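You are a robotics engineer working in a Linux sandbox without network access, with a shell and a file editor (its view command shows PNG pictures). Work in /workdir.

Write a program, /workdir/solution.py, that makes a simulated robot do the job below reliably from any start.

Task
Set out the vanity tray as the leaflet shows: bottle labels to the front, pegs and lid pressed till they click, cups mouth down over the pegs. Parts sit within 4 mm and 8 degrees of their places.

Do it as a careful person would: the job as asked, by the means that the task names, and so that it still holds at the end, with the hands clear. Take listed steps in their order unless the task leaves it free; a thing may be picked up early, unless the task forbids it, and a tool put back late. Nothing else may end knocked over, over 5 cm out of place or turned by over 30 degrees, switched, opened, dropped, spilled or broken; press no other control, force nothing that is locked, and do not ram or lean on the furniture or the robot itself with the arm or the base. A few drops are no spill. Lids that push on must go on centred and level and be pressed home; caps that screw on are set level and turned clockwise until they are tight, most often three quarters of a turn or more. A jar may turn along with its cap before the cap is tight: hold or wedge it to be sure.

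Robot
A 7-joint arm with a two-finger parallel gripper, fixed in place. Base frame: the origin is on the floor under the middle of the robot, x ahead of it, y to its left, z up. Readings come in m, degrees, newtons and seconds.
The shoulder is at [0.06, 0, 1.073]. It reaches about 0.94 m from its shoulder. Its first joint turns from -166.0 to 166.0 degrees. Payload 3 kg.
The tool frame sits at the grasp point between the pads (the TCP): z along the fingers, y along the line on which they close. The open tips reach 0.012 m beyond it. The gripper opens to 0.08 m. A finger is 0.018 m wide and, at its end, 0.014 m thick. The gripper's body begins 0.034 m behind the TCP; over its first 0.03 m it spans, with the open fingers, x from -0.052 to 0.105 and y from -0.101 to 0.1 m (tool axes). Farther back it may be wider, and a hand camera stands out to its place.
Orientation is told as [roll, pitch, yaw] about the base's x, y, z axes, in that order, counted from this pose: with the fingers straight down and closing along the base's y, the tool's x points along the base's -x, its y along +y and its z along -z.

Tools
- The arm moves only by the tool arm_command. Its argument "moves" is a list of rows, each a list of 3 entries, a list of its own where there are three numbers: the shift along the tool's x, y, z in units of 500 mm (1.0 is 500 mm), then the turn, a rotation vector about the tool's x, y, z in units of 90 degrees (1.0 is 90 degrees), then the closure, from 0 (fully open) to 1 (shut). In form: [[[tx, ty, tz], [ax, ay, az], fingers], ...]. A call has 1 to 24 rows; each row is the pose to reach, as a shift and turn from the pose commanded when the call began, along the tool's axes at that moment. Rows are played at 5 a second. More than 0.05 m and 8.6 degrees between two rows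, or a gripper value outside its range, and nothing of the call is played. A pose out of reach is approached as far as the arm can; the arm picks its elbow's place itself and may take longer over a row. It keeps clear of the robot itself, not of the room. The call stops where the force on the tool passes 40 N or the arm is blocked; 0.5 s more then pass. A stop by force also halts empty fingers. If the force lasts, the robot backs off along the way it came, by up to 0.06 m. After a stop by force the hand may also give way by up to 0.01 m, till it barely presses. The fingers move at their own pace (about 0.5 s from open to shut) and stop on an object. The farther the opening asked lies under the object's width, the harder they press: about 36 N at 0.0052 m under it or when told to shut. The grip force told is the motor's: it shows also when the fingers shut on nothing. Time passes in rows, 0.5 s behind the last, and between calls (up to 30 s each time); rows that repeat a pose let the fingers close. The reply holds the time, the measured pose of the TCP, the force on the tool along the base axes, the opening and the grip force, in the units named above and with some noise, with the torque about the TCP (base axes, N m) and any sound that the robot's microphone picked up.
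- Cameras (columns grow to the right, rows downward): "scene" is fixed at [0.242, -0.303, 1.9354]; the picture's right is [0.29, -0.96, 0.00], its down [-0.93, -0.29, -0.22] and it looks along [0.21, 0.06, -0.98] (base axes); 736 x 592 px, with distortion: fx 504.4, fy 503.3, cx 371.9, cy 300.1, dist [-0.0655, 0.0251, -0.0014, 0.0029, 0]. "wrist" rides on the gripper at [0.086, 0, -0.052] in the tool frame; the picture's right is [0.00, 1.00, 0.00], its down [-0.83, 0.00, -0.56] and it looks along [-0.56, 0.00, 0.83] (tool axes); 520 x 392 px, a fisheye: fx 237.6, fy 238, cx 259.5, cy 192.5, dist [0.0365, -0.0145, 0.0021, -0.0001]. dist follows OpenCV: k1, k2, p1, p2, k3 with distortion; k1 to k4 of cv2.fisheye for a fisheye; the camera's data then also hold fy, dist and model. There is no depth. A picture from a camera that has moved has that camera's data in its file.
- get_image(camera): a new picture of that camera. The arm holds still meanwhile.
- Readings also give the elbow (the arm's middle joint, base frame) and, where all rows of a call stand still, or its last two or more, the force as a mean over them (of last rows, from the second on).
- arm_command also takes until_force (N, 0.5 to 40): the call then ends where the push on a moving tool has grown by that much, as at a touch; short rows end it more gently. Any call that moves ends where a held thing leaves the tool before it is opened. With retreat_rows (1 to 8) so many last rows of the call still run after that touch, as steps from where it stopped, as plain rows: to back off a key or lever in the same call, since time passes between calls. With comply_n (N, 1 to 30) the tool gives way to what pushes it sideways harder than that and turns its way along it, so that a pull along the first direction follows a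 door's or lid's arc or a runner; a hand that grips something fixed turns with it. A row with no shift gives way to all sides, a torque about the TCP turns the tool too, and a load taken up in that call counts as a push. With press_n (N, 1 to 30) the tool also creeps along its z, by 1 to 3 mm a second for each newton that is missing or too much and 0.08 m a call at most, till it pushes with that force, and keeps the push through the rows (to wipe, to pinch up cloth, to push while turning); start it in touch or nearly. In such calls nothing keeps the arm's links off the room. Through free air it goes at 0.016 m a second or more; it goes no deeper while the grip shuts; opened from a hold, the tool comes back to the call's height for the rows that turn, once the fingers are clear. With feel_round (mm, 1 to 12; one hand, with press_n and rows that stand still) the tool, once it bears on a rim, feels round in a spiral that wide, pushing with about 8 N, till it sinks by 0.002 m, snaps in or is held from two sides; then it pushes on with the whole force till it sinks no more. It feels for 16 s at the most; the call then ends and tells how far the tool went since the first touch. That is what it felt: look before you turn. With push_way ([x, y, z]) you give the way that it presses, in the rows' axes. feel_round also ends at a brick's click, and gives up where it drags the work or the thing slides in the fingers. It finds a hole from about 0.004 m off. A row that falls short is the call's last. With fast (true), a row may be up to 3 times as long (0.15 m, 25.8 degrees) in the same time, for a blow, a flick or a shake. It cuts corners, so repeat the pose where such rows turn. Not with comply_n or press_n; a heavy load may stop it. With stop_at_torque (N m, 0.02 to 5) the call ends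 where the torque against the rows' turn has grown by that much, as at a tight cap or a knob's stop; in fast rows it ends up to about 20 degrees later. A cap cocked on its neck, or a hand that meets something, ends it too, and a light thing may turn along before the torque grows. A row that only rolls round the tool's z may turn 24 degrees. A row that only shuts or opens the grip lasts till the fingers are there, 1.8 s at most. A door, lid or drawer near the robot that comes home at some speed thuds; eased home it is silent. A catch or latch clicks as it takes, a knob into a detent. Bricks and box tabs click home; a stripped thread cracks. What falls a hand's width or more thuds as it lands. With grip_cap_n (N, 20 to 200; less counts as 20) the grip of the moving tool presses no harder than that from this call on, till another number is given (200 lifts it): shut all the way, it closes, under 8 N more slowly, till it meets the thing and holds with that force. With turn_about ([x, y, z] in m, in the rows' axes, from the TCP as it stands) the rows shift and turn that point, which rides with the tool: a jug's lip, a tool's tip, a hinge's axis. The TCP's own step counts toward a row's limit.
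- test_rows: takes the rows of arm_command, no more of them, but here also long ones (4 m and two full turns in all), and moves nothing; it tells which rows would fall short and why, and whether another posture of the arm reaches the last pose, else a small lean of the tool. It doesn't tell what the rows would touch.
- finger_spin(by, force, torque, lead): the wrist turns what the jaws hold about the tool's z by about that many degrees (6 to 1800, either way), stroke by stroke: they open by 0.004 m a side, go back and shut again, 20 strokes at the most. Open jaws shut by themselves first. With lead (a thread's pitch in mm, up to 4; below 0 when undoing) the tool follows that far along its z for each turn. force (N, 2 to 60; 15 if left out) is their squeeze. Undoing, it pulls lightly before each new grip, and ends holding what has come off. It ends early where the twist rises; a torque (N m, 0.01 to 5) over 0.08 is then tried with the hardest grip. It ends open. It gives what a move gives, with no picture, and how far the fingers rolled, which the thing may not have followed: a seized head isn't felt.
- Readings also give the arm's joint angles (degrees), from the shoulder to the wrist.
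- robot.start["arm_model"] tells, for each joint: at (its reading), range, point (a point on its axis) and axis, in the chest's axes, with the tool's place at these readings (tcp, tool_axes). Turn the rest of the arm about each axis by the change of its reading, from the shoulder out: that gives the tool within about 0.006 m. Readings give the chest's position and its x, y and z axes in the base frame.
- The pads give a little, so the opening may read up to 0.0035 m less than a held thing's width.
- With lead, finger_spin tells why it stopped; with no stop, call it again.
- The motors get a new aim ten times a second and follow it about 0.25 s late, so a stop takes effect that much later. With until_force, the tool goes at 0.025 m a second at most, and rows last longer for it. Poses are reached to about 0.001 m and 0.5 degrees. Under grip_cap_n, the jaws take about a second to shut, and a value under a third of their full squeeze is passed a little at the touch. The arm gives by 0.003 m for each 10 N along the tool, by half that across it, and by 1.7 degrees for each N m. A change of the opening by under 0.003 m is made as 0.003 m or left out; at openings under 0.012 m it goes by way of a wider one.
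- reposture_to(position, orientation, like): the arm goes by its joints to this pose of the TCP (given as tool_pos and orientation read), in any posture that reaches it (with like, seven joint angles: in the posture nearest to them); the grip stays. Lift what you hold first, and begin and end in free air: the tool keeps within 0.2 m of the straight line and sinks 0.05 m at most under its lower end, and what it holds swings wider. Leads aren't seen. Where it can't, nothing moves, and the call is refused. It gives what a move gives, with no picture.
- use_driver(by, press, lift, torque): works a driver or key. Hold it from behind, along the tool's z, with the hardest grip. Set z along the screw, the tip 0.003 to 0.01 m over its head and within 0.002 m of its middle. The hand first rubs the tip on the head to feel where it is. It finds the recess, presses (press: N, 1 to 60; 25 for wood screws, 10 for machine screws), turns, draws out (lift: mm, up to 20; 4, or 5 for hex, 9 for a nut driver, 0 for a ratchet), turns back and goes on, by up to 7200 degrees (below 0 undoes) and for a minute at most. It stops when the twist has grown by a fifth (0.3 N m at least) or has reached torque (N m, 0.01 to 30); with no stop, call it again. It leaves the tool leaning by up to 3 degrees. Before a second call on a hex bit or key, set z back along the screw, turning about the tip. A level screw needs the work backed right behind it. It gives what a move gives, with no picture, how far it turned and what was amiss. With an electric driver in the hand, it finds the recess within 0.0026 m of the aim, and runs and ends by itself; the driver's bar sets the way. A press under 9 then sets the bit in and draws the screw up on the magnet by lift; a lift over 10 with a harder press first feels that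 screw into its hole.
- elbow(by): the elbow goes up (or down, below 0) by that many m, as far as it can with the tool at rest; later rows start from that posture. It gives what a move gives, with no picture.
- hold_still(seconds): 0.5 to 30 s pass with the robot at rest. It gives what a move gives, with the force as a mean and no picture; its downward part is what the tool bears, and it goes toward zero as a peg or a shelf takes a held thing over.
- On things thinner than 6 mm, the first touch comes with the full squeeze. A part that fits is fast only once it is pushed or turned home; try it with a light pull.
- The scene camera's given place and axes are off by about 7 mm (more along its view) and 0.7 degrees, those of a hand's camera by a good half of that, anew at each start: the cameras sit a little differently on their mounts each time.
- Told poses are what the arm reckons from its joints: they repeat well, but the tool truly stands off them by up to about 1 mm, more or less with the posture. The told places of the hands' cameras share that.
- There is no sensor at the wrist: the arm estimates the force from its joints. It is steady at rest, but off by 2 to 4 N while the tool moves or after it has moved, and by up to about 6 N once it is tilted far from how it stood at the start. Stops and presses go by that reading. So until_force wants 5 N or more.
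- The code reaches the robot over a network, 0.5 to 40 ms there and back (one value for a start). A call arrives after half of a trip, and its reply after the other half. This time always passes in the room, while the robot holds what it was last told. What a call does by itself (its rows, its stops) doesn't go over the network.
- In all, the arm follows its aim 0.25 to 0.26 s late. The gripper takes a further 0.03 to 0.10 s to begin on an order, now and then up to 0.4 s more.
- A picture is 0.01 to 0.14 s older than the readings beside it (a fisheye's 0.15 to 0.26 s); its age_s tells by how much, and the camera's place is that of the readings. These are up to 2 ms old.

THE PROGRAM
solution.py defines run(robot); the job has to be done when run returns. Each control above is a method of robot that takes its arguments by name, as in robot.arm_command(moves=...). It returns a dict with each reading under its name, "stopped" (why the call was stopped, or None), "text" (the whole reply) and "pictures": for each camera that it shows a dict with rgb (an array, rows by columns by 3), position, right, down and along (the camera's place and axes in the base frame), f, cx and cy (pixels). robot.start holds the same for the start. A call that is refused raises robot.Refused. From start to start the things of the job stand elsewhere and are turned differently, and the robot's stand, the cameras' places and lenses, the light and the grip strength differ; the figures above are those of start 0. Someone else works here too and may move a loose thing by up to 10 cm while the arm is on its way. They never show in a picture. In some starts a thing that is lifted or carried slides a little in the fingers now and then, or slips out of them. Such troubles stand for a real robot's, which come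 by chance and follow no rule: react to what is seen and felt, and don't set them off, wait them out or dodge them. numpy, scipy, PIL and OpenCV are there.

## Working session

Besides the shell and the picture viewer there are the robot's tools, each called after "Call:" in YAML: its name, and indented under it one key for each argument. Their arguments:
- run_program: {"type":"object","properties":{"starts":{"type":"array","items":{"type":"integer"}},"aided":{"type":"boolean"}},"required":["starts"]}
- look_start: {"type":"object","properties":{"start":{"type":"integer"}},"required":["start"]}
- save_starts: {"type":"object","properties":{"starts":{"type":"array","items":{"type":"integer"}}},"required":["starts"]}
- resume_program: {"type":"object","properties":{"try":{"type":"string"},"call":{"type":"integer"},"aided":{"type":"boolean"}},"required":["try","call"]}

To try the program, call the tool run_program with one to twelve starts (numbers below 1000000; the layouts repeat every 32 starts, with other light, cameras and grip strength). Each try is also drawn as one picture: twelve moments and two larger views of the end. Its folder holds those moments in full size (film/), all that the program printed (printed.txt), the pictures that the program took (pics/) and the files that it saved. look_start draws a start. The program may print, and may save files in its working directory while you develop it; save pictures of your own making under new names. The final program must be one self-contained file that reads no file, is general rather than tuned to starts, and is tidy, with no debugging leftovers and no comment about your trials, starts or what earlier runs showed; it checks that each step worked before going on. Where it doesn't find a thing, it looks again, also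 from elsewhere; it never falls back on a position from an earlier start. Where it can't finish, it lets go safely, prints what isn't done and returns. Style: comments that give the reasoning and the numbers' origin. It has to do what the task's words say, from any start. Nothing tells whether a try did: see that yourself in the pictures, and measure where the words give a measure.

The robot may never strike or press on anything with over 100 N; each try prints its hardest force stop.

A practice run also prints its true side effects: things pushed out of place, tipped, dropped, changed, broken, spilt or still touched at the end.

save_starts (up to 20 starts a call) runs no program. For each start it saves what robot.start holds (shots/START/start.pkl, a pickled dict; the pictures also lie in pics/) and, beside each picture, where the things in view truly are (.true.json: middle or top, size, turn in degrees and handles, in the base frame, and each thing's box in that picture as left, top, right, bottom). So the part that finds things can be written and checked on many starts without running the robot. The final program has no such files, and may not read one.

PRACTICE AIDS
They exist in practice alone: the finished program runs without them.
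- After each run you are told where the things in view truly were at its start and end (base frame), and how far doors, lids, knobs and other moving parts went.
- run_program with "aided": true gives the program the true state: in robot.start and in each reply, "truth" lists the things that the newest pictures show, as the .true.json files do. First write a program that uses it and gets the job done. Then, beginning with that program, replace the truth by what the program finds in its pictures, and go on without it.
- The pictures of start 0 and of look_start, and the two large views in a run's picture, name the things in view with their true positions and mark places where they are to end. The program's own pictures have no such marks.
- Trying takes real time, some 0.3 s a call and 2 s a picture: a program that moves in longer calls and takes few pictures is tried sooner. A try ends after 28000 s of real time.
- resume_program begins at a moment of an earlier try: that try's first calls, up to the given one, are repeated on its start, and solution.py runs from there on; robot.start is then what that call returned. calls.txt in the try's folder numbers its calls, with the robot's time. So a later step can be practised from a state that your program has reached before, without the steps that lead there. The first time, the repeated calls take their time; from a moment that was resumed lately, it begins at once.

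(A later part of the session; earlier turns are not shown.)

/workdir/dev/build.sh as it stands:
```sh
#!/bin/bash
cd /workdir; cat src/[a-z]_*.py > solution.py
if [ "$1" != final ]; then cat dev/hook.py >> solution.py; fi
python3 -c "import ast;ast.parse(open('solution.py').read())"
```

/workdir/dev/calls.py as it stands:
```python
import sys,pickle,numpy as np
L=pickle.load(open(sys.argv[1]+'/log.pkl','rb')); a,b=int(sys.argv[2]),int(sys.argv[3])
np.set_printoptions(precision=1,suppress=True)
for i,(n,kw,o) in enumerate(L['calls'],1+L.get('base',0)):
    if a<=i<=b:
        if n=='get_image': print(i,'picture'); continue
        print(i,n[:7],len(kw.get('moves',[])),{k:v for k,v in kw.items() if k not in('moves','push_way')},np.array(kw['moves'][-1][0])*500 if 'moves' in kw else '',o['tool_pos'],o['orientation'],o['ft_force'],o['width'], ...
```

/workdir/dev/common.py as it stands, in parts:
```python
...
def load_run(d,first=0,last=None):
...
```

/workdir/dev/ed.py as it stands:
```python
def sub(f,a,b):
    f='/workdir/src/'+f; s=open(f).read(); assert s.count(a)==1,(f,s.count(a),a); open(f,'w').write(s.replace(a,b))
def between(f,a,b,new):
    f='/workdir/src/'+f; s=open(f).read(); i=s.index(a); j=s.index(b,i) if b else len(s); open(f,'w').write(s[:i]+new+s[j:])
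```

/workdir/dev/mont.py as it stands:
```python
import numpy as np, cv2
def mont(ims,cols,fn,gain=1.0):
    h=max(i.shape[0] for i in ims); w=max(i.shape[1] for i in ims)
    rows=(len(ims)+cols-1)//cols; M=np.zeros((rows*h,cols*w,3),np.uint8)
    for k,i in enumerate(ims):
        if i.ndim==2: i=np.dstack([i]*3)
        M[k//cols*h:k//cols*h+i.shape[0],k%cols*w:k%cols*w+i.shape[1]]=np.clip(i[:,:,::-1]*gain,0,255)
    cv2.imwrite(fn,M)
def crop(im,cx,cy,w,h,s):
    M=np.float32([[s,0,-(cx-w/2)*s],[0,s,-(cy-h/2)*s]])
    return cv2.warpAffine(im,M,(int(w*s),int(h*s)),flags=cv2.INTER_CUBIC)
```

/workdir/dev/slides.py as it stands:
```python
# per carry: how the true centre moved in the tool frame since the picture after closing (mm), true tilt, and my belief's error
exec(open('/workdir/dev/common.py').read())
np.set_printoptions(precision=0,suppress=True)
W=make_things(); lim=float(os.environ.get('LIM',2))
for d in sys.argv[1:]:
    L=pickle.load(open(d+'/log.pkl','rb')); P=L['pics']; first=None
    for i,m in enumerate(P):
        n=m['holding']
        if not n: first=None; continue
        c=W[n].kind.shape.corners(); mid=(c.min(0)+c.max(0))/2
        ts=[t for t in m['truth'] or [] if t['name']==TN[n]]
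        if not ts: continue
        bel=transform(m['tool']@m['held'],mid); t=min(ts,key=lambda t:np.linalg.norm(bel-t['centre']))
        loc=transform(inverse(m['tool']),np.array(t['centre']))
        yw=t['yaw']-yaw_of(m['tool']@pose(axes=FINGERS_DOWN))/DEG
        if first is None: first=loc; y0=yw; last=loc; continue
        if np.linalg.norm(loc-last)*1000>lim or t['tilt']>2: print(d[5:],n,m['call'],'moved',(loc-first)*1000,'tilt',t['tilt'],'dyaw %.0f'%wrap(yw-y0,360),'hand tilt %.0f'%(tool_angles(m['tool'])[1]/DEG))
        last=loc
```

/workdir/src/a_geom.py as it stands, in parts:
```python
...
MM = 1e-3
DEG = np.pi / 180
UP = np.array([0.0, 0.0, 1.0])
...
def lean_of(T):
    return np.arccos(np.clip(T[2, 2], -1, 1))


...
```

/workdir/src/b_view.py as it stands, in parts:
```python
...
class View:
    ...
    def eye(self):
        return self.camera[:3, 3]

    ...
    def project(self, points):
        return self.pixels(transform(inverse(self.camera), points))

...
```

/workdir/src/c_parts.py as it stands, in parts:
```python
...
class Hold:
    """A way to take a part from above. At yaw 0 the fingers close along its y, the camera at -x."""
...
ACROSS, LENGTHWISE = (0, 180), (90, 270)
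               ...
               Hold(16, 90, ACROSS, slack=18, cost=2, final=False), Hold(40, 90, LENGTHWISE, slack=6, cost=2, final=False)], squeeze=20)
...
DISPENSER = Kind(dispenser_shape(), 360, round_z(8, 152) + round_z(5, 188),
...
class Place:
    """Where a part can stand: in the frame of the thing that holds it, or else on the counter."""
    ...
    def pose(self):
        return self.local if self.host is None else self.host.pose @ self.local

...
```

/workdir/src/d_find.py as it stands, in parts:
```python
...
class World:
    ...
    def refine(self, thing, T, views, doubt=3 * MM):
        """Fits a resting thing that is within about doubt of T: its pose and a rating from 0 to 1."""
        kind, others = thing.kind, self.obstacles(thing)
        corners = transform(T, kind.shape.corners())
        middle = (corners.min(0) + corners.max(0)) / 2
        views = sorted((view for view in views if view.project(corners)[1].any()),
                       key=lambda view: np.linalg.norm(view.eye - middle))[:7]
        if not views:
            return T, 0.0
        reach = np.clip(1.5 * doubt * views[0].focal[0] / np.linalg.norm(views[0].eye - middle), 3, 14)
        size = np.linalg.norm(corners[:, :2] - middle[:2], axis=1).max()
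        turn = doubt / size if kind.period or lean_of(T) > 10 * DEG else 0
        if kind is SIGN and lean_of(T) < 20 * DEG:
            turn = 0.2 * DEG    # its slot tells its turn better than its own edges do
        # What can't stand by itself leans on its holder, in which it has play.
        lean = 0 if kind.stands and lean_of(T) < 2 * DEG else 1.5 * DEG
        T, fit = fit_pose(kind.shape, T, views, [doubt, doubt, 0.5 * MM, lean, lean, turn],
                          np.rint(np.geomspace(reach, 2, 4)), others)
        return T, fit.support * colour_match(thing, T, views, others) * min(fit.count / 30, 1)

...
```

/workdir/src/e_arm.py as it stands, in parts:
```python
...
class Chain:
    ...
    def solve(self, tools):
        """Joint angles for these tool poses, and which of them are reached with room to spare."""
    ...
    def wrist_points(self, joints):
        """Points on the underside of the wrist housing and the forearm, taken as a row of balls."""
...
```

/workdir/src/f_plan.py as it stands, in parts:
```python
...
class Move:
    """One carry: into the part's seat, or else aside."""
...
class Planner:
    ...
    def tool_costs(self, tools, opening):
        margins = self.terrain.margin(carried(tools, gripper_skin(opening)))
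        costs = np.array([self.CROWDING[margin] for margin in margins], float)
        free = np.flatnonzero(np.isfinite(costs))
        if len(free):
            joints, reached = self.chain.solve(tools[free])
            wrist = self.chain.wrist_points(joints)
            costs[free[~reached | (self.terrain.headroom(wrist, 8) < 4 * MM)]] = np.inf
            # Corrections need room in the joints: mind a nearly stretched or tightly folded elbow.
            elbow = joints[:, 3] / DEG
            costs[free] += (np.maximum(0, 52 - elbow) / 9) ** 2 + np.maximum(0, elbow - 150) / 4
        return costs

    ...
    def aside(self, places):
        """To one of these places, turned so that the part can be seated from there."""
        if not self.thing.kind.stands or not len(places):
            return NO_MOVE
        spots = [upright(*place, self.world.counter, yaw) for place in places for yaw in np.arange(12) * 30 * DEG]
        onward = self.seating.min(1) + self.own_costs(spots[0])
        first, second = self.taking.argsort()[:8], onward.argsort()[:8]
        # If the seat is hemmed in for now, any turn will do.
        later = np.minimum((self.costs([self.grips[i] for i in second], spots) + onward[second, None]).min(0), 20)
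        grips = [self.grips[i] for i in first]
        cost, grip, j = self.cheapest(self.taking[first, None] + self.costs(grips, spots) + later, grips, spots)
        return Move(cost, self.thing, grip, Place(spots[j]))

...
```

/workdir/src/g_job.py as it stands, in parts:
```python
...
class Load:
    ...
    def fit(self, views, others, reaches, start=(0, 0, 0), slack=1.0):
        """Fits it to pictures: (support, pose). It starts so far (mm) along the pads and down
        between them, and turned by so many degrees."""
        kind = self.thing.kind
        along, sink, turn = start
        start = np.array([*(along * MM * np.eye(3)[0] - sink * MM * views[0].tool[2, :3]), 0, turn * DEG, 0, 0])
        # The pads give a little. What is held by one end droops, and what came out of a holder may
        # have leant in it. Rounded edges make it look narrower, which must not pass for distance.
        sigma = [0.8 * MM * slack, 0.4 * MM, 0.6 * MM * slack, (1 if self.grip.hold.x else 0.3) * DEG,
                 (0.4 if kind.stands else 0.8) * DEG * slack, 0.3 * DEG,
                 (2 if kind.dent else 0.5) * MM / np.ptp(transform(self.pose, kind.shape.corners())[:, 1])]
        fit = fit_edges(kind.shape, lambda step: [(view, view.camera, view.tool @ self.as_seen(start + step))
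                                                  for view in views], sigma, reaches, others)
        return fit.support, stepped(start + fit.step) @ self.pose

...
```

```bash
cd /workdir && grep -n "stands" src/*.py | cut -c1-170 && cat > tmp/e.py <<'E'
exec(open('dev/ed.py').read())
sub('c_parts.py','[Hold(17, 168, ACROSS)], stands=False, squeeze=20)','[Hold(17, 168, ACROSS)], squeeze=20)')
sub('c_parts.py','[Hold(13, 131, ACROSS)], stands=False, squeeze=20)','[Hold(13, 131, ACROSS)], squeeze=20)')
sub('d_find.py','''        # What can't stand by itself leans on its holder, in which it has play.
        lean = 0 if kind.stands and lean_of(T) < 2 * DEG else 1.5 * DEG''','''        # The slim things that come in holders have play there, and may lean.
        lean = 1.5 * DEG if thing.home or lean_of(T) > 2 * DEG else 0''')
sub('g_job.py','(0.4 if kind.stands else 0.8) * DEG','(0.8 if self.thing.home else 0.4) * DEG')
sub('f_plan.py','''            wrist = self.chain.wrist_points(joints)
''','''            reached &= self.chain.solve(tools[free] + pose(0.05 * UP) - np.eye(4))[1]     # to lift it
            wrist = self.chain.wrist_points(joints)
''')
sub('f_plan.py','''        return Move(cost, self.thing, grip, Place(spots[j]))''','''        # What comes in a holder stands on the counter only just.
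        return Move(cost + 4 * bool(self.thing.home), self.thing, grip, Place(spots[j]))''')
E
python3 tmp/e.py; python3 dev/t14.py 0 1 2 3 4 5 > tmp/o1 & python3 dev/t14.py 6 7 8 9 10 11 > tmp/o2; wait; cat tmp/o1 tmp/o2
```

```text
src/c_parts.py:108:    stands: bool = True     # whether it can be set aside on the bare counter
src/c_parts.py:133:           along_x(52, -3, 3) + along_x(36, -3, 3), [Hold(16, 42, slack=6)], stands=False)
src/c_parts.py:147:KIT = Kind(Shape().box(26, 17, 190, foot=1.5), 180, along_x(190, -6, 6), [Hold(17, 168, ACROSS)], stands=False, squeeze=20)
src/c_parts.py:148:COMB = Kind(Shape().box(26, 13, 150, foot=1.5), 180, along_x(120, -6, 6), [Hold(13, 131, ACROSS)], stands=False, squeeze=20)
src/c_parts.py:160:SIGN = Kind(sign_shape(), 180, along_x(74, -18, 0, 18), [Hold(3, 62, ACROSS)], stands=False)
src/c_parts.py:175:    host: "Thing" = None    # what it stands in now
src/d_find.py:195:        """Sets a thing's pose, and with it those of all that stands in it."""
src/d_find.py:228:        lean = 0 if kind.stands and lean_of(T) < 2 * DEG else 1.5 * DEG
src/d_find.py:277:            guesses = [T for T in search.candidates(thing, 8) if self.vacant(thing, T)] if thing.kind.stands else []
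src/d_find.py:282:        # Of the turns that look alike, the nearest: what stands in the thing has not changed sides.
src/d_find.py:301:        if leaflet.pose is None:    # it stands behind the tray, facing the front
src/d_find.py:314:                        guesses = search.candidates(thing, 10 if white else 4) if thing.kind.stands else []
src/f_plan.py:17:    """The height of whatever stands on the counter. The hand only ever goes up and down between
src/f_plan.py:221:        if not self.thing.kind.stands or not len(places):
src/f_plan.py:268:             and other.pose is not None and not other.seated and other.kind.stands]
src/g_job.py:34:                 (0.4 if kind.stands else 0.8) * DEG * slack, 0.3 * DEG,
src/g_job.py:69:            # It has fallen to the counter, or on to what stands there, somewhere under the hand.
0 12s r=0.55 
1 12s r=0.62 [caddy: caddy a 9.4 t-48]; caddy 0.0 t-0
2 51s r=0.64 [right peg: right cup a 0.0 t-0]; right peg 9.0 t-48
3 11s r=0.49 comb 6.8 t-40; [dish: dish a 7.5 t-40]; dish 3.3 t8; [soap: soap a 12.5 t-40]; soap 4.9 t16; body lotion 8.1 t40
4 13s r=0.60 [soap: soap a 4.2 t-24]; soap 1.8 t16
5 10s r=0.60 [soap: soap a 4.0 t-24]; soap 1.8 t16
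6 12s r=0.57 conditioner 7.8 t-16
7 38s r=0.69 [caddy: pink carton a 8.0 t-16]; [caddy: teal kit a 8.2 t-0]; [caddy: comb a 26.8 t24]; [caddy: orange kit a 24.0 t-0]; caddy 9.1 t-32; [soap: soap a 5.9 t-24]; soap 1.8 t16
8 12s r=0.54 [caddy: caddy a 7.4 t32]; caddy 0.0 t-0; soap 8.0 t16
9 11s r=0.57 [pink carton: pink carton a 10.7 t32]; pink carton 0.3 t-0; soap 7.5 t8
10 12s r=0.62 [soap: soap a 2.1 t-8]; soap 1.8 t16
11 15s r=0.55 [soap: conditioner a 1.0 t-16]; [soap: soap a 6.4 t-24]; soap 2.0 t16
```

```bash
cd /workdir && bash dev/build.sh
```

```text
(no output)
```

Call:
run_program:
  starts: [12,13,14,15]
  aided: true

```text
start 12: the program ran to its end; ended at 845 s after 521 calls; force stops 0; side effects: none; picture: runs/024_start12/film.png
truly, at the start (base frame, m): hand wash dispenser middle [0.259, 0.673, 0.835], turned -162.0 degrees; amenity caddy middle [0.443, 0.506, 0.771], turned 48.0 degrees; shower cap carton middle [0.268, 0.431, 0.79], turned 46.0 degrees; cotton bud carton middle [0.661, 0.567, 0.79], turned 155.0 degrees; teal dental kit middle [0.493, 0.695, 0.84], turned 49.0 degrees; comb carton middle [0.466, 0.665, 0.82], turned 49.0 degrees; orange dental kit middle [0.444, 0.64, 0.84], turned 49.0 degrees; welcome sign middle [0.337, 0.516, 0.785], turned 49.0 degrees; rinse cup middle [0.844, 0.051, 0.782], turned 153.0 degrees; rinse cup middle [0.936, 0.127, 0.782], turned -150.0 degrees; shampoo miniature middle [0.414, 0.289, 0.781], turned 159.0 degrees; conditioner miniature middle [0.592, 0.048, 0.781], turned 119.0 degrees; shower gel miniature middle [0.673, 0.131, 0.781], turned -28.0 degrees; body lotion miniature middle [0.531, 0.212, 0.781], turned 28.0 degrees; china soap dish middle [0.374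, 0.36, 0.751], turned -153.0 degrees; lavender soap middle [0.485, 0.262, 0.75], turned 136.0 degrees
truly, at the end (base frame, m): hand wash dispenser middle [0.576, 0.472, 0.845], turned -45.0 degrees; amenity caddy middle [0.65, 0.403, 0.781], turned -45.0 degrees; shower cap carton middle [0.625, 0.41, 0.805], turned 135.0 degrees; cotton bud carton middle [0.658, 0.377, 0.805], turned 135.0 degrees; teal dental kit middle [0.637, 0.435, 0.85], turned -45.0 degrees; comb carton middle [0.66, 0.412, 0.83], turned -45.0 degrees; orange dental kit middle [0.682, 0.391, 0.85], turned -45.0 degrees; welcome sign middle [0.74, 0.182, 0.79], turned -45.0 degrees; rinse cup middle [0.827, 0.227, 0.792], turned -178.0 degrees; rinse cup middle [0.77, 0.285, 0.792], turned -150.0 degrees; shampoo miniature middle [0.58, 0.346, 0.791], turned -45.0 degrees; conditioner miniature middle [0.611, 0.315, 0.791], turned -44.0 degrees; shower gel miniature middle [0.643, 0.282, 0.791], turned -46.0 degrees; body lotion miniature middle [0.675, 0.251, 0.791], turned -46.0 degrees; china soap dish middle [0.522, 0.403, 0.761], turned 135.0 degrees; lavender soap middle [0.52, 0.401, 0.774], turned -45.0 degrees
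lid: the lid slipped out of the fingers.
Not done: []

start 13: the program ran to its end; ended at 731 s after 470 calls; force stops 0; side effects: none; picture: runs/024_start13/film.png
truly, at the start (base frame, m): hand wash dispenser middle [0.379, 0.681, 0.835], turned 59.0 degrees; amenity caddy middle [0.272, 0.489, 0.771], turned 0.0 degrees; shower cap carton middle [0.275, 0.754, 0.79], turned -131.0 degrees; cotton bud carton middle [0.483, 0.549, 0.79], turned -117.0 degrees; teal dental kit middle [0.254, 0.622, 0.84], turned 45.0 degrees; comb carton middle [0.226, 0.594, 0.82], turned 45.0 degrees; orange dental kit middle [0.202, 0.57, 0.84], turned 45.0 degrees; welcome sign middle [0.088, 0.454, 0.785], turned 45.0 degrees; rinse cup middle [0.686, 0.034, 0.782], turned -35.0 degrees; rinse cup middle [0.772, 0.101, 0.782], turned 33.0 degrees; shampoo miniature middle [0.459, -0.001, 0.781], turned 177.0 degrees; conditioner miniature middle [0.161, 0.273, 0.781], turned -43.0 degrees; shower gel miniature middle [0.34, 0.151, 0.781], turned 137.0 degrees; body lotion miniature middle [0.496, 0.09, 0.781], turned -5.0 degrees; china soap dish middle [0.164, 0.381, 0.751], turned -23.0 degrees; lavender soap middle [0.296, 0.248, 0.75], turned 30.0 degrees
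truly, at the end (base frame, m): hand wash dispenser middle [0.4, 0.435, 0.845], turned -44.0 degrees; amenity caddy middle [0.472, 0.368, 0.781], turned -45.0 degrees; shower cap carton middle [0.447, 0.375, 0.805], turned -45.0 degrees; cotton bud carton middle [0.479, 0.342, 0.805], turned -45.0 degrees; teal dental kit middle [0.46, 0.399, 0.85], turned -45.0 degrees; comb carton middle [0.482, 0.376, 0.83], turned -45.0 degrees; orange dental kit middle [0.504, 0.355, 0.85], turned -45.0 degrees; welcome sign middle [0.563, 0.147, 0.79], turned -45.0 degrees; rinse cup middle [0.649, 0.192, 0.792], turned -34.0 degrees; rinse cup middle [0.592, 0.249, 0.792], turned 32.0 degrees; shampoo miniature middle [0.402, 0.311, 0.791], turned -46.0 degrees; conditioner miniature middle [0.435, 0.279, 0.791], turned -47.0 degrees; shower gel miniature middle [0.466, 0.247, 0.791], turned -45.0 degrees; body lotion miniature middle [0.498, 0.215, 0.791], turned -46.0 degrees; china soap dish middle [0.347, 0.367, 0.761], turned 135.0 degrees; lavender soap middle [0.346, 0.367, 0.774], turned 135.0 degrees
Not done: []

start 14: the program ran to its end; ended at 849 s after 525 calls; force stops 0; side effects: none; picture: runs/024_start14/film.png
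truly, at the start (base frame, m): hand wash dispenser middle [0.509, 0.513, 0.835], turned 32.0 degrees; amenity caddy middle [0.409, 0.374, 0.771], turned 42.0 degrees; shower cap carton middle [0.281, 0.336, 0.79], turned 54.0 degrees; cotton bud carton middle [0.647, 0.599, 0.79], turned 163.0 degrees; teal dental kit middle [0.396, 0.552, 0.84], turned 45.0 degrees; comb carton middle [0.368, 0.523, 0.82], turned 45.0 degrees; orange dental kit middle [0.344, 0.499, 0.84], turned 45.0 degrees; welcome sign middle [0.229, 0.383, 0.785], turned 45.0 degrees; rinse cup middle [0.822, -0.058, 0.782], turned -61.0 degrees; rinse cup middle [0.964, 0.029, 0.782], turned 125.0 degrees; shampoo miniature middle [0.674, -0.076, 0.781], turned -147.0 degrees; conditioner miniature middle [0.491, 0.156, 0.781], turned -37.0 degrees; shower gel miniature middle [0.574, 0.023, 0.781], turned 156.0 degrees; body lotion miniature middle [0.449, 0.224, 0.781], turned 113.0 degrees; china soap dish middle [0.21, 0.531, 0.751], turned 156.0 degrees; lavender soap middle [0.353, 0.241, 0.75], turned -54.0 degrees
truly, at the end (base frame, m): hand wash dispenser middle [0.542, 0.364, 0.845], turned -46.0 degrees; amenity caddy middle [0.615, 0.297, 0.781], turned -45.0 degrees; shower cap carton middle [0.589, 0.303, 0.805], turned 135.0 degrees; cotton bud carton middle [0.622, 0.271, 0.805], turned -45.0 degrees; teal dental kit middle [0.602, 0.327, 0.85], turned -45.0 degrees; comb carton middle [0.623, 0.306, 0.83], turned -45.0 degrees; orange dental kit middle [0.646, 0.284, 0.85], turned -45.0 degrees; welcome sign middle [0.705, 0.076, 0.79], turned -45.0 degrees; rinse cup middle [0.791, 0.121, 0.792], turned -60.0 degrees; rinse cup middle [0.732, 0.177, 0.792], turned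 126.0 degrees; shampoo miniature middle [0.544, 0.24, 0.791], turned -47.0 degrees; conditioner miniature middle [0.577, 0.209, 0.791], turned -44.0 degrees; shower gel miniature middle [0.608, 0.176, 0.791], turned -46.0 degrees; body lotion miniature middle [0.639, 0.144, 0.791], turned -45.0 degrees; china soap dish middle [0.488, 0.296, 0.761], turned 135.0 degrees; lavender soap middle [0.485, 0.295, 0.774], turned 135.0 degrees
left cup: there is no way to get there.
Not done: []

start 15: the program ran to its end; ended at 879 s after 562 calls; force stops 0; side effects: none; picture: runs/024_start15/film.png
truly, at the start (base frame, m): hand wash dispenser middle [0.453, 0.611, 0.835], turned 23.0 degrees; amenity caddy middle [0.28, 0.495, 0.771], turned 22.0 degrees; shower cap carton middle [0.146, 0.658, 0.79], turned 98.0 degrees; cotton bud carton middle [0.046, 0.514, 0.79], turned -159.0 degrees; teal dental kit middle [0.293, 0.674, 0.84], turned 50.0 degrees; comb carton middle [0.267, 0.644, 0.82], turned 50.0 degrees; orange dental kit middle [0.245, 0.618, 0.84], turned 50.0 degrees; welcome sign middle [0.141, 0.492, 0.785], turned 50.0 degrees; rinse cup middle [0.662, -0.021, 0.782], turned -40.0 degrees; rinse cup middle [0.796, 0.131, 0.782], turned -39.0 degrees; shampoo miniature middle [0.528, -0.026, 0.781], turned 112.0 degrees; conditioner miniature middle [0.191, 0.355, 0.781], turned -1.0 degrees; shower gel miniature middle [0.605, -0.146, 0.781], turned 139.0 degrees; body lotion miniature middle [0.42, 0.147, 0.781], turned -27.0 degrees; china soap dish middle [0.248, 0.299, 0.751], turned -41.0 degrees; lavender soap middle [0.351, 0.086, 0.75], turned -44.0 degrees
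truly, at the end (base frame, m): hand wash dispenser middle [0.401, 0.435, 0.845], turned -44.0 degrees; amenity caddy middle [0.474, 0.368, 0.781], turned -45.0 degrees; shower cap carton middle [0.448, 0.376, 0.805], turned 135.0 degrees; cotton bud carton middle [0.482, 0.342, 0.805], turned 135.0 degrees; teal dental kit middle [0.462, 0.399, 0.85], turned -45.0 degrees; comb carton middle [0.483, 0.376, 0.83], turned -45.0 degrees; orange dental kit middle [0.506, 0.355, 0.85], turned -45.0 degrees; welcome sign middle [0.563, 0.147, 0.79], turned -45.0 degrees; rinse cup middle [0.649, 0.191, 0.792], turned -40.0 degrees; rinse cup middle [0.593, 0.248, 0.792], turned -39.0 degrees; shampoo miniature middle [0.403, 0.311, 0.791], turned -46.0 degrees; conditioner miniature middle [0.435, 0.279, 0.791], turned -40.0 degrees; shower gel miniature middle [0.467, 0.247, 0.791], turned -48.0 degrees; body lotion miniature middle [0.498, 0.215, 0.791], turned -21.0 degrees; china soap dish middle [0.346, 0.368, 0.761], turned -45.0 degrees; lavender soap middle [0.346, 0.368, 0.774], turned 135.0 degrees
soap: the soap slipped out of the fingers.
shampoo: the shampoo slipped out of the fingers.
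Not done: []
```

```bash
cd /workdir; cat > dev/brief.py <<'E'
# prints only the carries in which something unusual happened
import sys,re
for d in sys.argv[1:]:
    t=open(d+'/notes.txt').read(); print('==',d)
    for b in re.split(r'(?m)^(?=\w[\w ]*? (?:seat|ASIDE) cost)',t)[1:]:
        odd=b.count('lowered')!=1 or re.search('TROUBLE|STOPPED stopped in row \d+: (?!the held thing left)|felt|refit|relocate|pressed|HEARD (?!snap)',b) and not (b.startswith('sign') and b.count('felt')==1 and not re.search('TROUBLE|relocate',b)) or b.count('after')>1
        if odd: print('\n'.join(l[:130] for l in b.rstrip().split('\n') if not l.startswith('  host') or '-v' in sys.argv))
E
python3 dev/brief.py runs/024_* 2>/dev/null; python3 dev/slides.py runs/024_*
```

```text
== runs/024_start12
right cup seat cost 0.3 w 59 [150.  -8.] call 98
  latest 0.80
  hover 0.64 [-0.4 -0.  -0.1] 0.0
   STOPPED stopped in row 2: the held thing left the tool; the commanded pose is  call 105
  closed w53.7 f3.3 s0.87 r0.92 [ 0.7 -0.2 -0.2]
  gauge 0.80 [ 0.2  0.  -0.4] slid 0.81 [ 0.4  0.  -1. ] 114
  lowered [0. 0.] [ 0.4  0.3 -0.8] of 10.0 [-3.0, 0.3, 5.4] 117
  after 0.53 rival 0.51 [0.1 0.  0.3] 0.0
  after 0.51 rival 0.42 [0.1 0.1 0.4] 0.0
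lid seat cost 0.0 w 16 [ 0. -0.] call 144
  latest 0.00
   relocate lid there 0.00
   relocate lid 0.75 [90.6 22.7  0.6]
lid seat cost 0.0 w 16 [105.  -0.] call 153
  latest 0.72
  hover 0.66 [-0.4 -0.7 -0.4] 0.0
  closed w14.7 f43.8 s0.78 r0.65 [-0.5  0.1 -0.4]
   STOPPED stopped in row 10: the held thing left the tool; the commanded pose is call 162
TROUBLE the lid slipped out of the fingers 162
   relocate lid there 0.13
   relocate lid 0.62 [  4.8 -25.8  -0.2]
shampoo seat cost 1.5 w 20 [90. 24.] call 396
  latest 0.18
   relocate shampoo there 0.80
conditioner seat cost 2.5 w 20 [90. -0.] call 425
  latest 0.66
  hover 0.62 [0.1 1.  0.1] 0.0
== runs/024_start13
jar seat cost 0.3 w 48 [ 0. -8.] call 117
  latest 0.22
  hover 0.31 [ 1.3  0.2 -0.6] 0.0
  closed w47.7 f33.1 s0.68 r0.74 [-0.6  0.2 -0.1]
  gauge 0.70 [-0.1 -0.2  0. ] slid 0.70 [-0.2 -0.2  0.1] 132
  lowered [0. 0.] [ 0.2 -0.1  0.1] of 10.0 [-0.5, -0.9, 2.4] 135
  after 0.31 rival 0.29 [ 0.6 -0.7  0.1] 0.0
  after 0.41 rival 0.22 [ 0.5 -0.7  0. ] 0.0
soap seat cost 7.6 w 54 [-90.  -0.] call 331
  latest 0.60
  hover 0.61 [ 0.5 -0.1  0.4] -0.8
  closed w53.1 f32.3 s0.54 r0.40 [-0.2 -0.  -0.1]
  gauge 0.44 [-0.4 -0.  -0.3] slid 0.67 [ 1.9 -0.  -1.4] 345
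  refit 0.44 turned 0.64 [ 1.4 -0.  -1.1] 1
  lowered [0. 0.] [-0.1  0.3  0.3] of 8.0 [-0.7, 0.1, 1.4] 348
  after 0.43 rival 0.31 [-0.6 -0.3  0.3] 0.5
conditioner seat cost 7.4 w 20 [ 90. -16.] call 371
  latest 0.49
  hover 0.56 [ 0.2 -0.2  0.2] 0.0
== runs/024_start14
left cup seat cost 7.6 w 59 [-135.  -48.] call 73
TROUBLE there is no way to get there 73
right cup seat cost 0.0 w 59 [ 0. -0.] call 98
  latest 0.12
   relocate right cup there 0.15
   relocate right cup 0.72 [16.3 72.2  0.5]
dispenser seat cost 0.3 w 23.4 [90.  8.] call 301
  latest 0.41
  hover 0.39 [ 0.9 -0.2  0.3] -0.2
  alike 255 279 248 84
soap seat cost 3.6 w 54 [-90.   8.] call 366
  latest 0.40
  hover 0.33 [-1.7 -0.7  0.9] -0.3
  closed w53.4 f20.3 s0.40 r0.49 [-0.1 -0.   0. ]
  gauge 0.75 [-0.7 -0.   0. ] slid 0.69 [ 3.  -0.  -2.1] 380
  lowered [0. 0.] [-0.8  0.4 -0.7] of 8.0 [2.2, -1.0, -1.2] 383
  after 0.34 rival 0.34 [-1.3 -0.7 -0. ] 0.0
  after 0.51 rival 0.33 [-2.7 -2.3  0.1] 0.7
sign seat cost 0.3 w 3 [180.   8.] call 472
  latest 0.24
  holder 0.79 [ 0.6 -0.  -0.2]
  hover 0.18 [ 0.3  0.3 -0.1] -0.2
   relocate rack there 0.90
   relocate sign there 0.39
== runs/024_start15
dispenser seat cost 0.3 w 23.4 [-90.  -8.] call 276
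  latest 0.32
  hover 0.25 [ 0.1 -0.7  0. ] -1.5
  alike 199 245 200 164
dish ASIDE cost 2.5 w 56 [180.  16.] call 302
  latest 0.69
  hover 0.80 [-0.8  0.4  0.8] 0.4
  closed w55.7 f32.5 s0.71 r0.68 [ 0.  -0.1 -0.1]
  gauge 0.17 [ 0.1 -0.2  0.1] slid 0.92 [-0.1  0.1  5.5] 316
  refit 0.17 turned 0.92 [-0.   0.1  5.7] 1
  lowered [0. 0.] [0.4 0.2 0.7] of 0 [-1.5, 0.7, -1.4] 319
  after 0.62 rival 0.00 [ 0.6 -0.2  0.2] 0.3
soap ASIDE cost 6.3 w 54 [90. -8.] call 343
  latest 0.55
  hover 0.49 [-0.6 -0.   0.2] 1.8
  closed w53.4 f33.4 s0.45 r0.56 [ 0.5 -0.2  0.6]
  gauge 0.44 [-1.8  0.2 -1. ] slid 0.52 [-1.8  0.2 -1.5] 358
  refit 0.44 turned 0.54 [-1.2  0.2 -1.5] 3
  lowered [0. 0.] [ 0.1  0.7 -0.1] of 0 [0.1, 0.6, 2.5] 360
  after 0.54 rival 0.00 [-0.   0.7  0.1] 1.7
soap seat cost 2.0 w 54 [90. 16.] call 363
  latest 0.52
  hover 0.55 [ 0.4 -0.4  0.3] 0.0
  closed w53.1 f33.0 s0.62 r0.55 [-0.1 -0.1 -0.6]
   STOPPED stopped in row 16: the held thing left the tool; the commanded pose is call 372
TROUBLE the soap slipped out of the fingers 372
   relocate soap there 0.00
   relocate soap 0.71 [ 53.1 -41.8  -0. ]
shampoo seat cost 1.6 w 20 [90. 16.] call 420
  latest 0.66
  hover 0.70 [-1.6  0.5 -0.1] 0.0
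  closed w20.0 f33.3 s0.89 r0.77 [-0.2  0.5 -0.8]
   STOPPED stopped in row 4: the held thing left the tool; the commanded pose is  call 431
TROUBLE the shampoo slipped out of the fingers 431
   relocate shampoo there 0.00
   relocate shampoo 0.64 [  2.5 -27.1   0. ]
shampoo seat cost 0.6 w 20 [90.  8.] call 440
  latest 0.73
  hover 0.75 [-1.4  0.7 -0.1] 0.0
conditioner seat cost 3.4 w 20 [ 90. -16.] call 462
  latest 0.45
  hover 0.63 [0.  0.7 0.2] 0.0
conditioner seat cost 5.0 w 20 [90. -8.] call 466
  latest 0.70
  hover 0.68 [-0.2 -1.   0.2] 0.0
024_start13 yellow carton 198 moved [ 1. -2.  0.] tilt 0 dyaw 0 hand tilt -8
024_start13 dispenser 302 moved [2. 1. 1.] tilt 0 dyaw 0 hand tilt 8
024_start13 dish 323 moved [0. 3. 0.] tilt 0 dyaw -0 hand tilt 16
024_start13 shampoo 363 moved [-1.  1.  1.] tilt 1 dyaw -0 hand tilt 0
024_start15 dish 314 moved [2. 0. 5.] tilt 1 dyaw -0 hand tilt 16
024_start15 dish 335 moved [ 1. -0.  2.] tilt 3 dyaw -0 hand tilt 8
024_start15 dish 337 moved [ 1. -1.  2.] tilt 3 dyaw -0 hand tilt 8
024_start15 soap 390 moved [-1. -0.  3.] tilt 178 dyaw 0 hand tilt -24
024_start15 soap 392 moved [-1. -0.  4.] tilt 178 dyaw 0 hand tilt -24
024_start15 soap 412 moved [0. 0. 0.] tilt 180 dyaw -0 hand tilt 16
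024_start15 soap 414 moved [ 0. -0. -0.] tilt 179 dyaw -0 hand tilt 17
```

```bash
cd /workdir && python3 dev/calls.py runs/024_start12 159 163 | cut -c1-210; python3 dev/calls.py runs/024_start15 369 373 | cut -c1-210;  python3 dev/calls.py runs/024_start15 428 432 | cut -c1-210; grep -A14 "^body lotion" runs/024_start15/notes.txt | cut -c1-120; grep -A9 "^conditioner" runs/024_start15/notes.txt | tail -12 | cut -c1-120; cat > tmp/a.py <<'E'
exec(open('/workdir/dev/common.py').read())
L,V=load_run('runs/024_start15'); ims=[]
def cr(v,p,mm,size=330):
    px=v.project(np.array([p]))[0][0]; w=v.focal[0]*mm*MM/np.linalg.norm(v.eye-p)
    return crop(np.clip(255*(v.rgb/255)**0.8*1.1,0,255).astype(np.uint8),px[0],px[1],w,w,size/w)[:size-2,:size-2]
for v in V:
    c=v.meta['call']
    if c in (347,367,370) or 380<c<389:
        t=[t for t in v.meta['truth'] if 'soap' in t['name'] and 'dish' not in t['name']]
        if t: ims.append(cr(v,np.array(t[0]['centre']),80)); print(c,t[0]['tilt'])
mont(ims[:8],4,'tmp/o.png')
E
python3 tmp/a.py
```

```text
159 arm_com 9 {'until_force': 8} [ 0.1 -0.3 31.8] [0.8357, -0.0016, 0.7659] [0.0, 0.0, 60.0] [-0.4, -2.3, 2.4] 0.0276 0.1  
160 arm_com 2 {'grip_cap_n': 200} [-0. -0.  0.] [0.8357, -0.0016, 0.766] [0.0, 0.0, 60.0] [-0.3, -2.1, 2.8] 0.0147 43.8  
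161 picture
162 arm_com 22 {} [-232.6  268.8 -105.8] [0.808, 0.1394, 0.874] [0.2, 0.1, 12.4] [-0.9, 0.2, 1.1] 0.0 34.3 stopped in row 10: the held thing left the tool; the command 
163 arm_com 2 {} [0. 0. 0.] [0.8081, 0.1392, 0.8737] [0.2, 0.2, 12.4] [-0.6, 0.5, 1.2] 0.0081 0.1  
369 arm_com 8 {'until_force': 8} [ 7.5  0.  26.2] [0.1302, 0.6357, 0.7635] [0.1, -15.9, -91.8] [-0.8, 3.7, 0.4] 0.0664 0.0  
370 arm_com 2 {'grip_cap_n': 200} [0. 0. 0.] [0.1301, 0.6357, 0.7634] [0.1, -15.9, -91.8] [-0.8, 3.6, 0.4] 0.0531 33.0  
371 picture
372 arm_com 24 {} [-219.7  180.7 -143.2] [0.2522, 0.5311, 0.8882] [-0.1, -16.1, 172.3] [0.4, 2.0, -0.3] 0.0 25.5 stopped in row 16: the held thing left the tool; the command 
373 arm_com 2 {} [0. 0. 0.] [0.252, 0.5312, 0.8877] [0.0, -16.1, 172.4] [0.5, 1.9, -0.3] 0.0081 0.0  
428 arm_com 10 {'until_force': 8} [ 9.1 -0.1 32.2] [0.5275, -0.0258, 0.8217] [0.2, -15.8, -158.8] [-0.9, 1.0, 0.0] 0.0281 0.0  
429 arm_com 2 {'grip_cap_n': 200} [ 0. -0. -0.] [0.5275, -0.0258, 0.8217] [0.1, -15.8, -158.8] [-1.0, 1.2, 0.0] 0.02 33.3  
430 picture
431 arm_com 24 {} [ -10.7 -358.9  -60.1] [0.5276, 0.002, 0.8464] [0.1, -15.8, -170.6] [-1.9, 1.1, 0.7] 0.0 25.1 stopped in row 4: the held thing left the tool; the commande 
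432 arm_com 2 {} [-0.  0.  0.] [0.5276, 0.002, 0.8464] [0.1, -15.8, -170.5] [-2.0, 1.1, 0.7] 0.0081 0.1  
body lotion seat cost 3.3 w 20 [ 90. -16.] call 511
  latest 0.71
  hover 0.70 [ 0.4  0.9 -0.1] 0.0
  closed w20.0 f32.5 s0.82 r0.75 [-0.2  0.1  0.1]
  gauge 0.81 [ 0.2 -0.   0.2] slid 0.79 [-0.  -0.   0.7] 524
  label -20
  host 0.83 tray [ 0.2 -0.3  0.1]
  lowered [0. 0.] [ 0.1  0.1 -0.1] of 10.0 [-1.4, 1.5, 0.4] 527
  after 0.80 rival 0.00 [-0.   0.8 -0. ] 0.0
sign seat cost 0.0 w 3 [ 0. -0.] call 530
  latest 0.80
  holder 0.81 [0.5 0.6 0. ]
  hover 0.83 [0.8 0.5 0. ] 0.0
  closed w2.6 f33.1 s0.95 r0.96 [-0.6 -0.  -0.5]
  felt 0.2 548
  latest 0.70
  hover 0.68 [-0.2 -1.   0.2] 0.0
conditioner seat cost 3.3 w 20 [ 90. -16.] call 470
  latest 0.88
  hover 0.74 [-0.3  0.9 -0.1] 0.0
  closed w20.0 f33.0 s0.81 r0.74 [-0.4  0.8 -0.4]
  gauge 0.95 [ 0.5  0.2 -0.1] slid 0.95 [0.5 0.2 0.1] 483
  label 0
  host 0.89 tray [-0.3 -0.2 -0.1]
  lowered [0. 0.] [0.9 0.4 0.7] of 10.0 [-0.2, 0.7, -0.7] 486
  after 0.80 rival 0.00 [ 0.3 -0.1  0.2] 0.0
shower gel seat cost 2.8 w 20 [90. -8.] call 489
367 0
381 180
383 180
387 180
```

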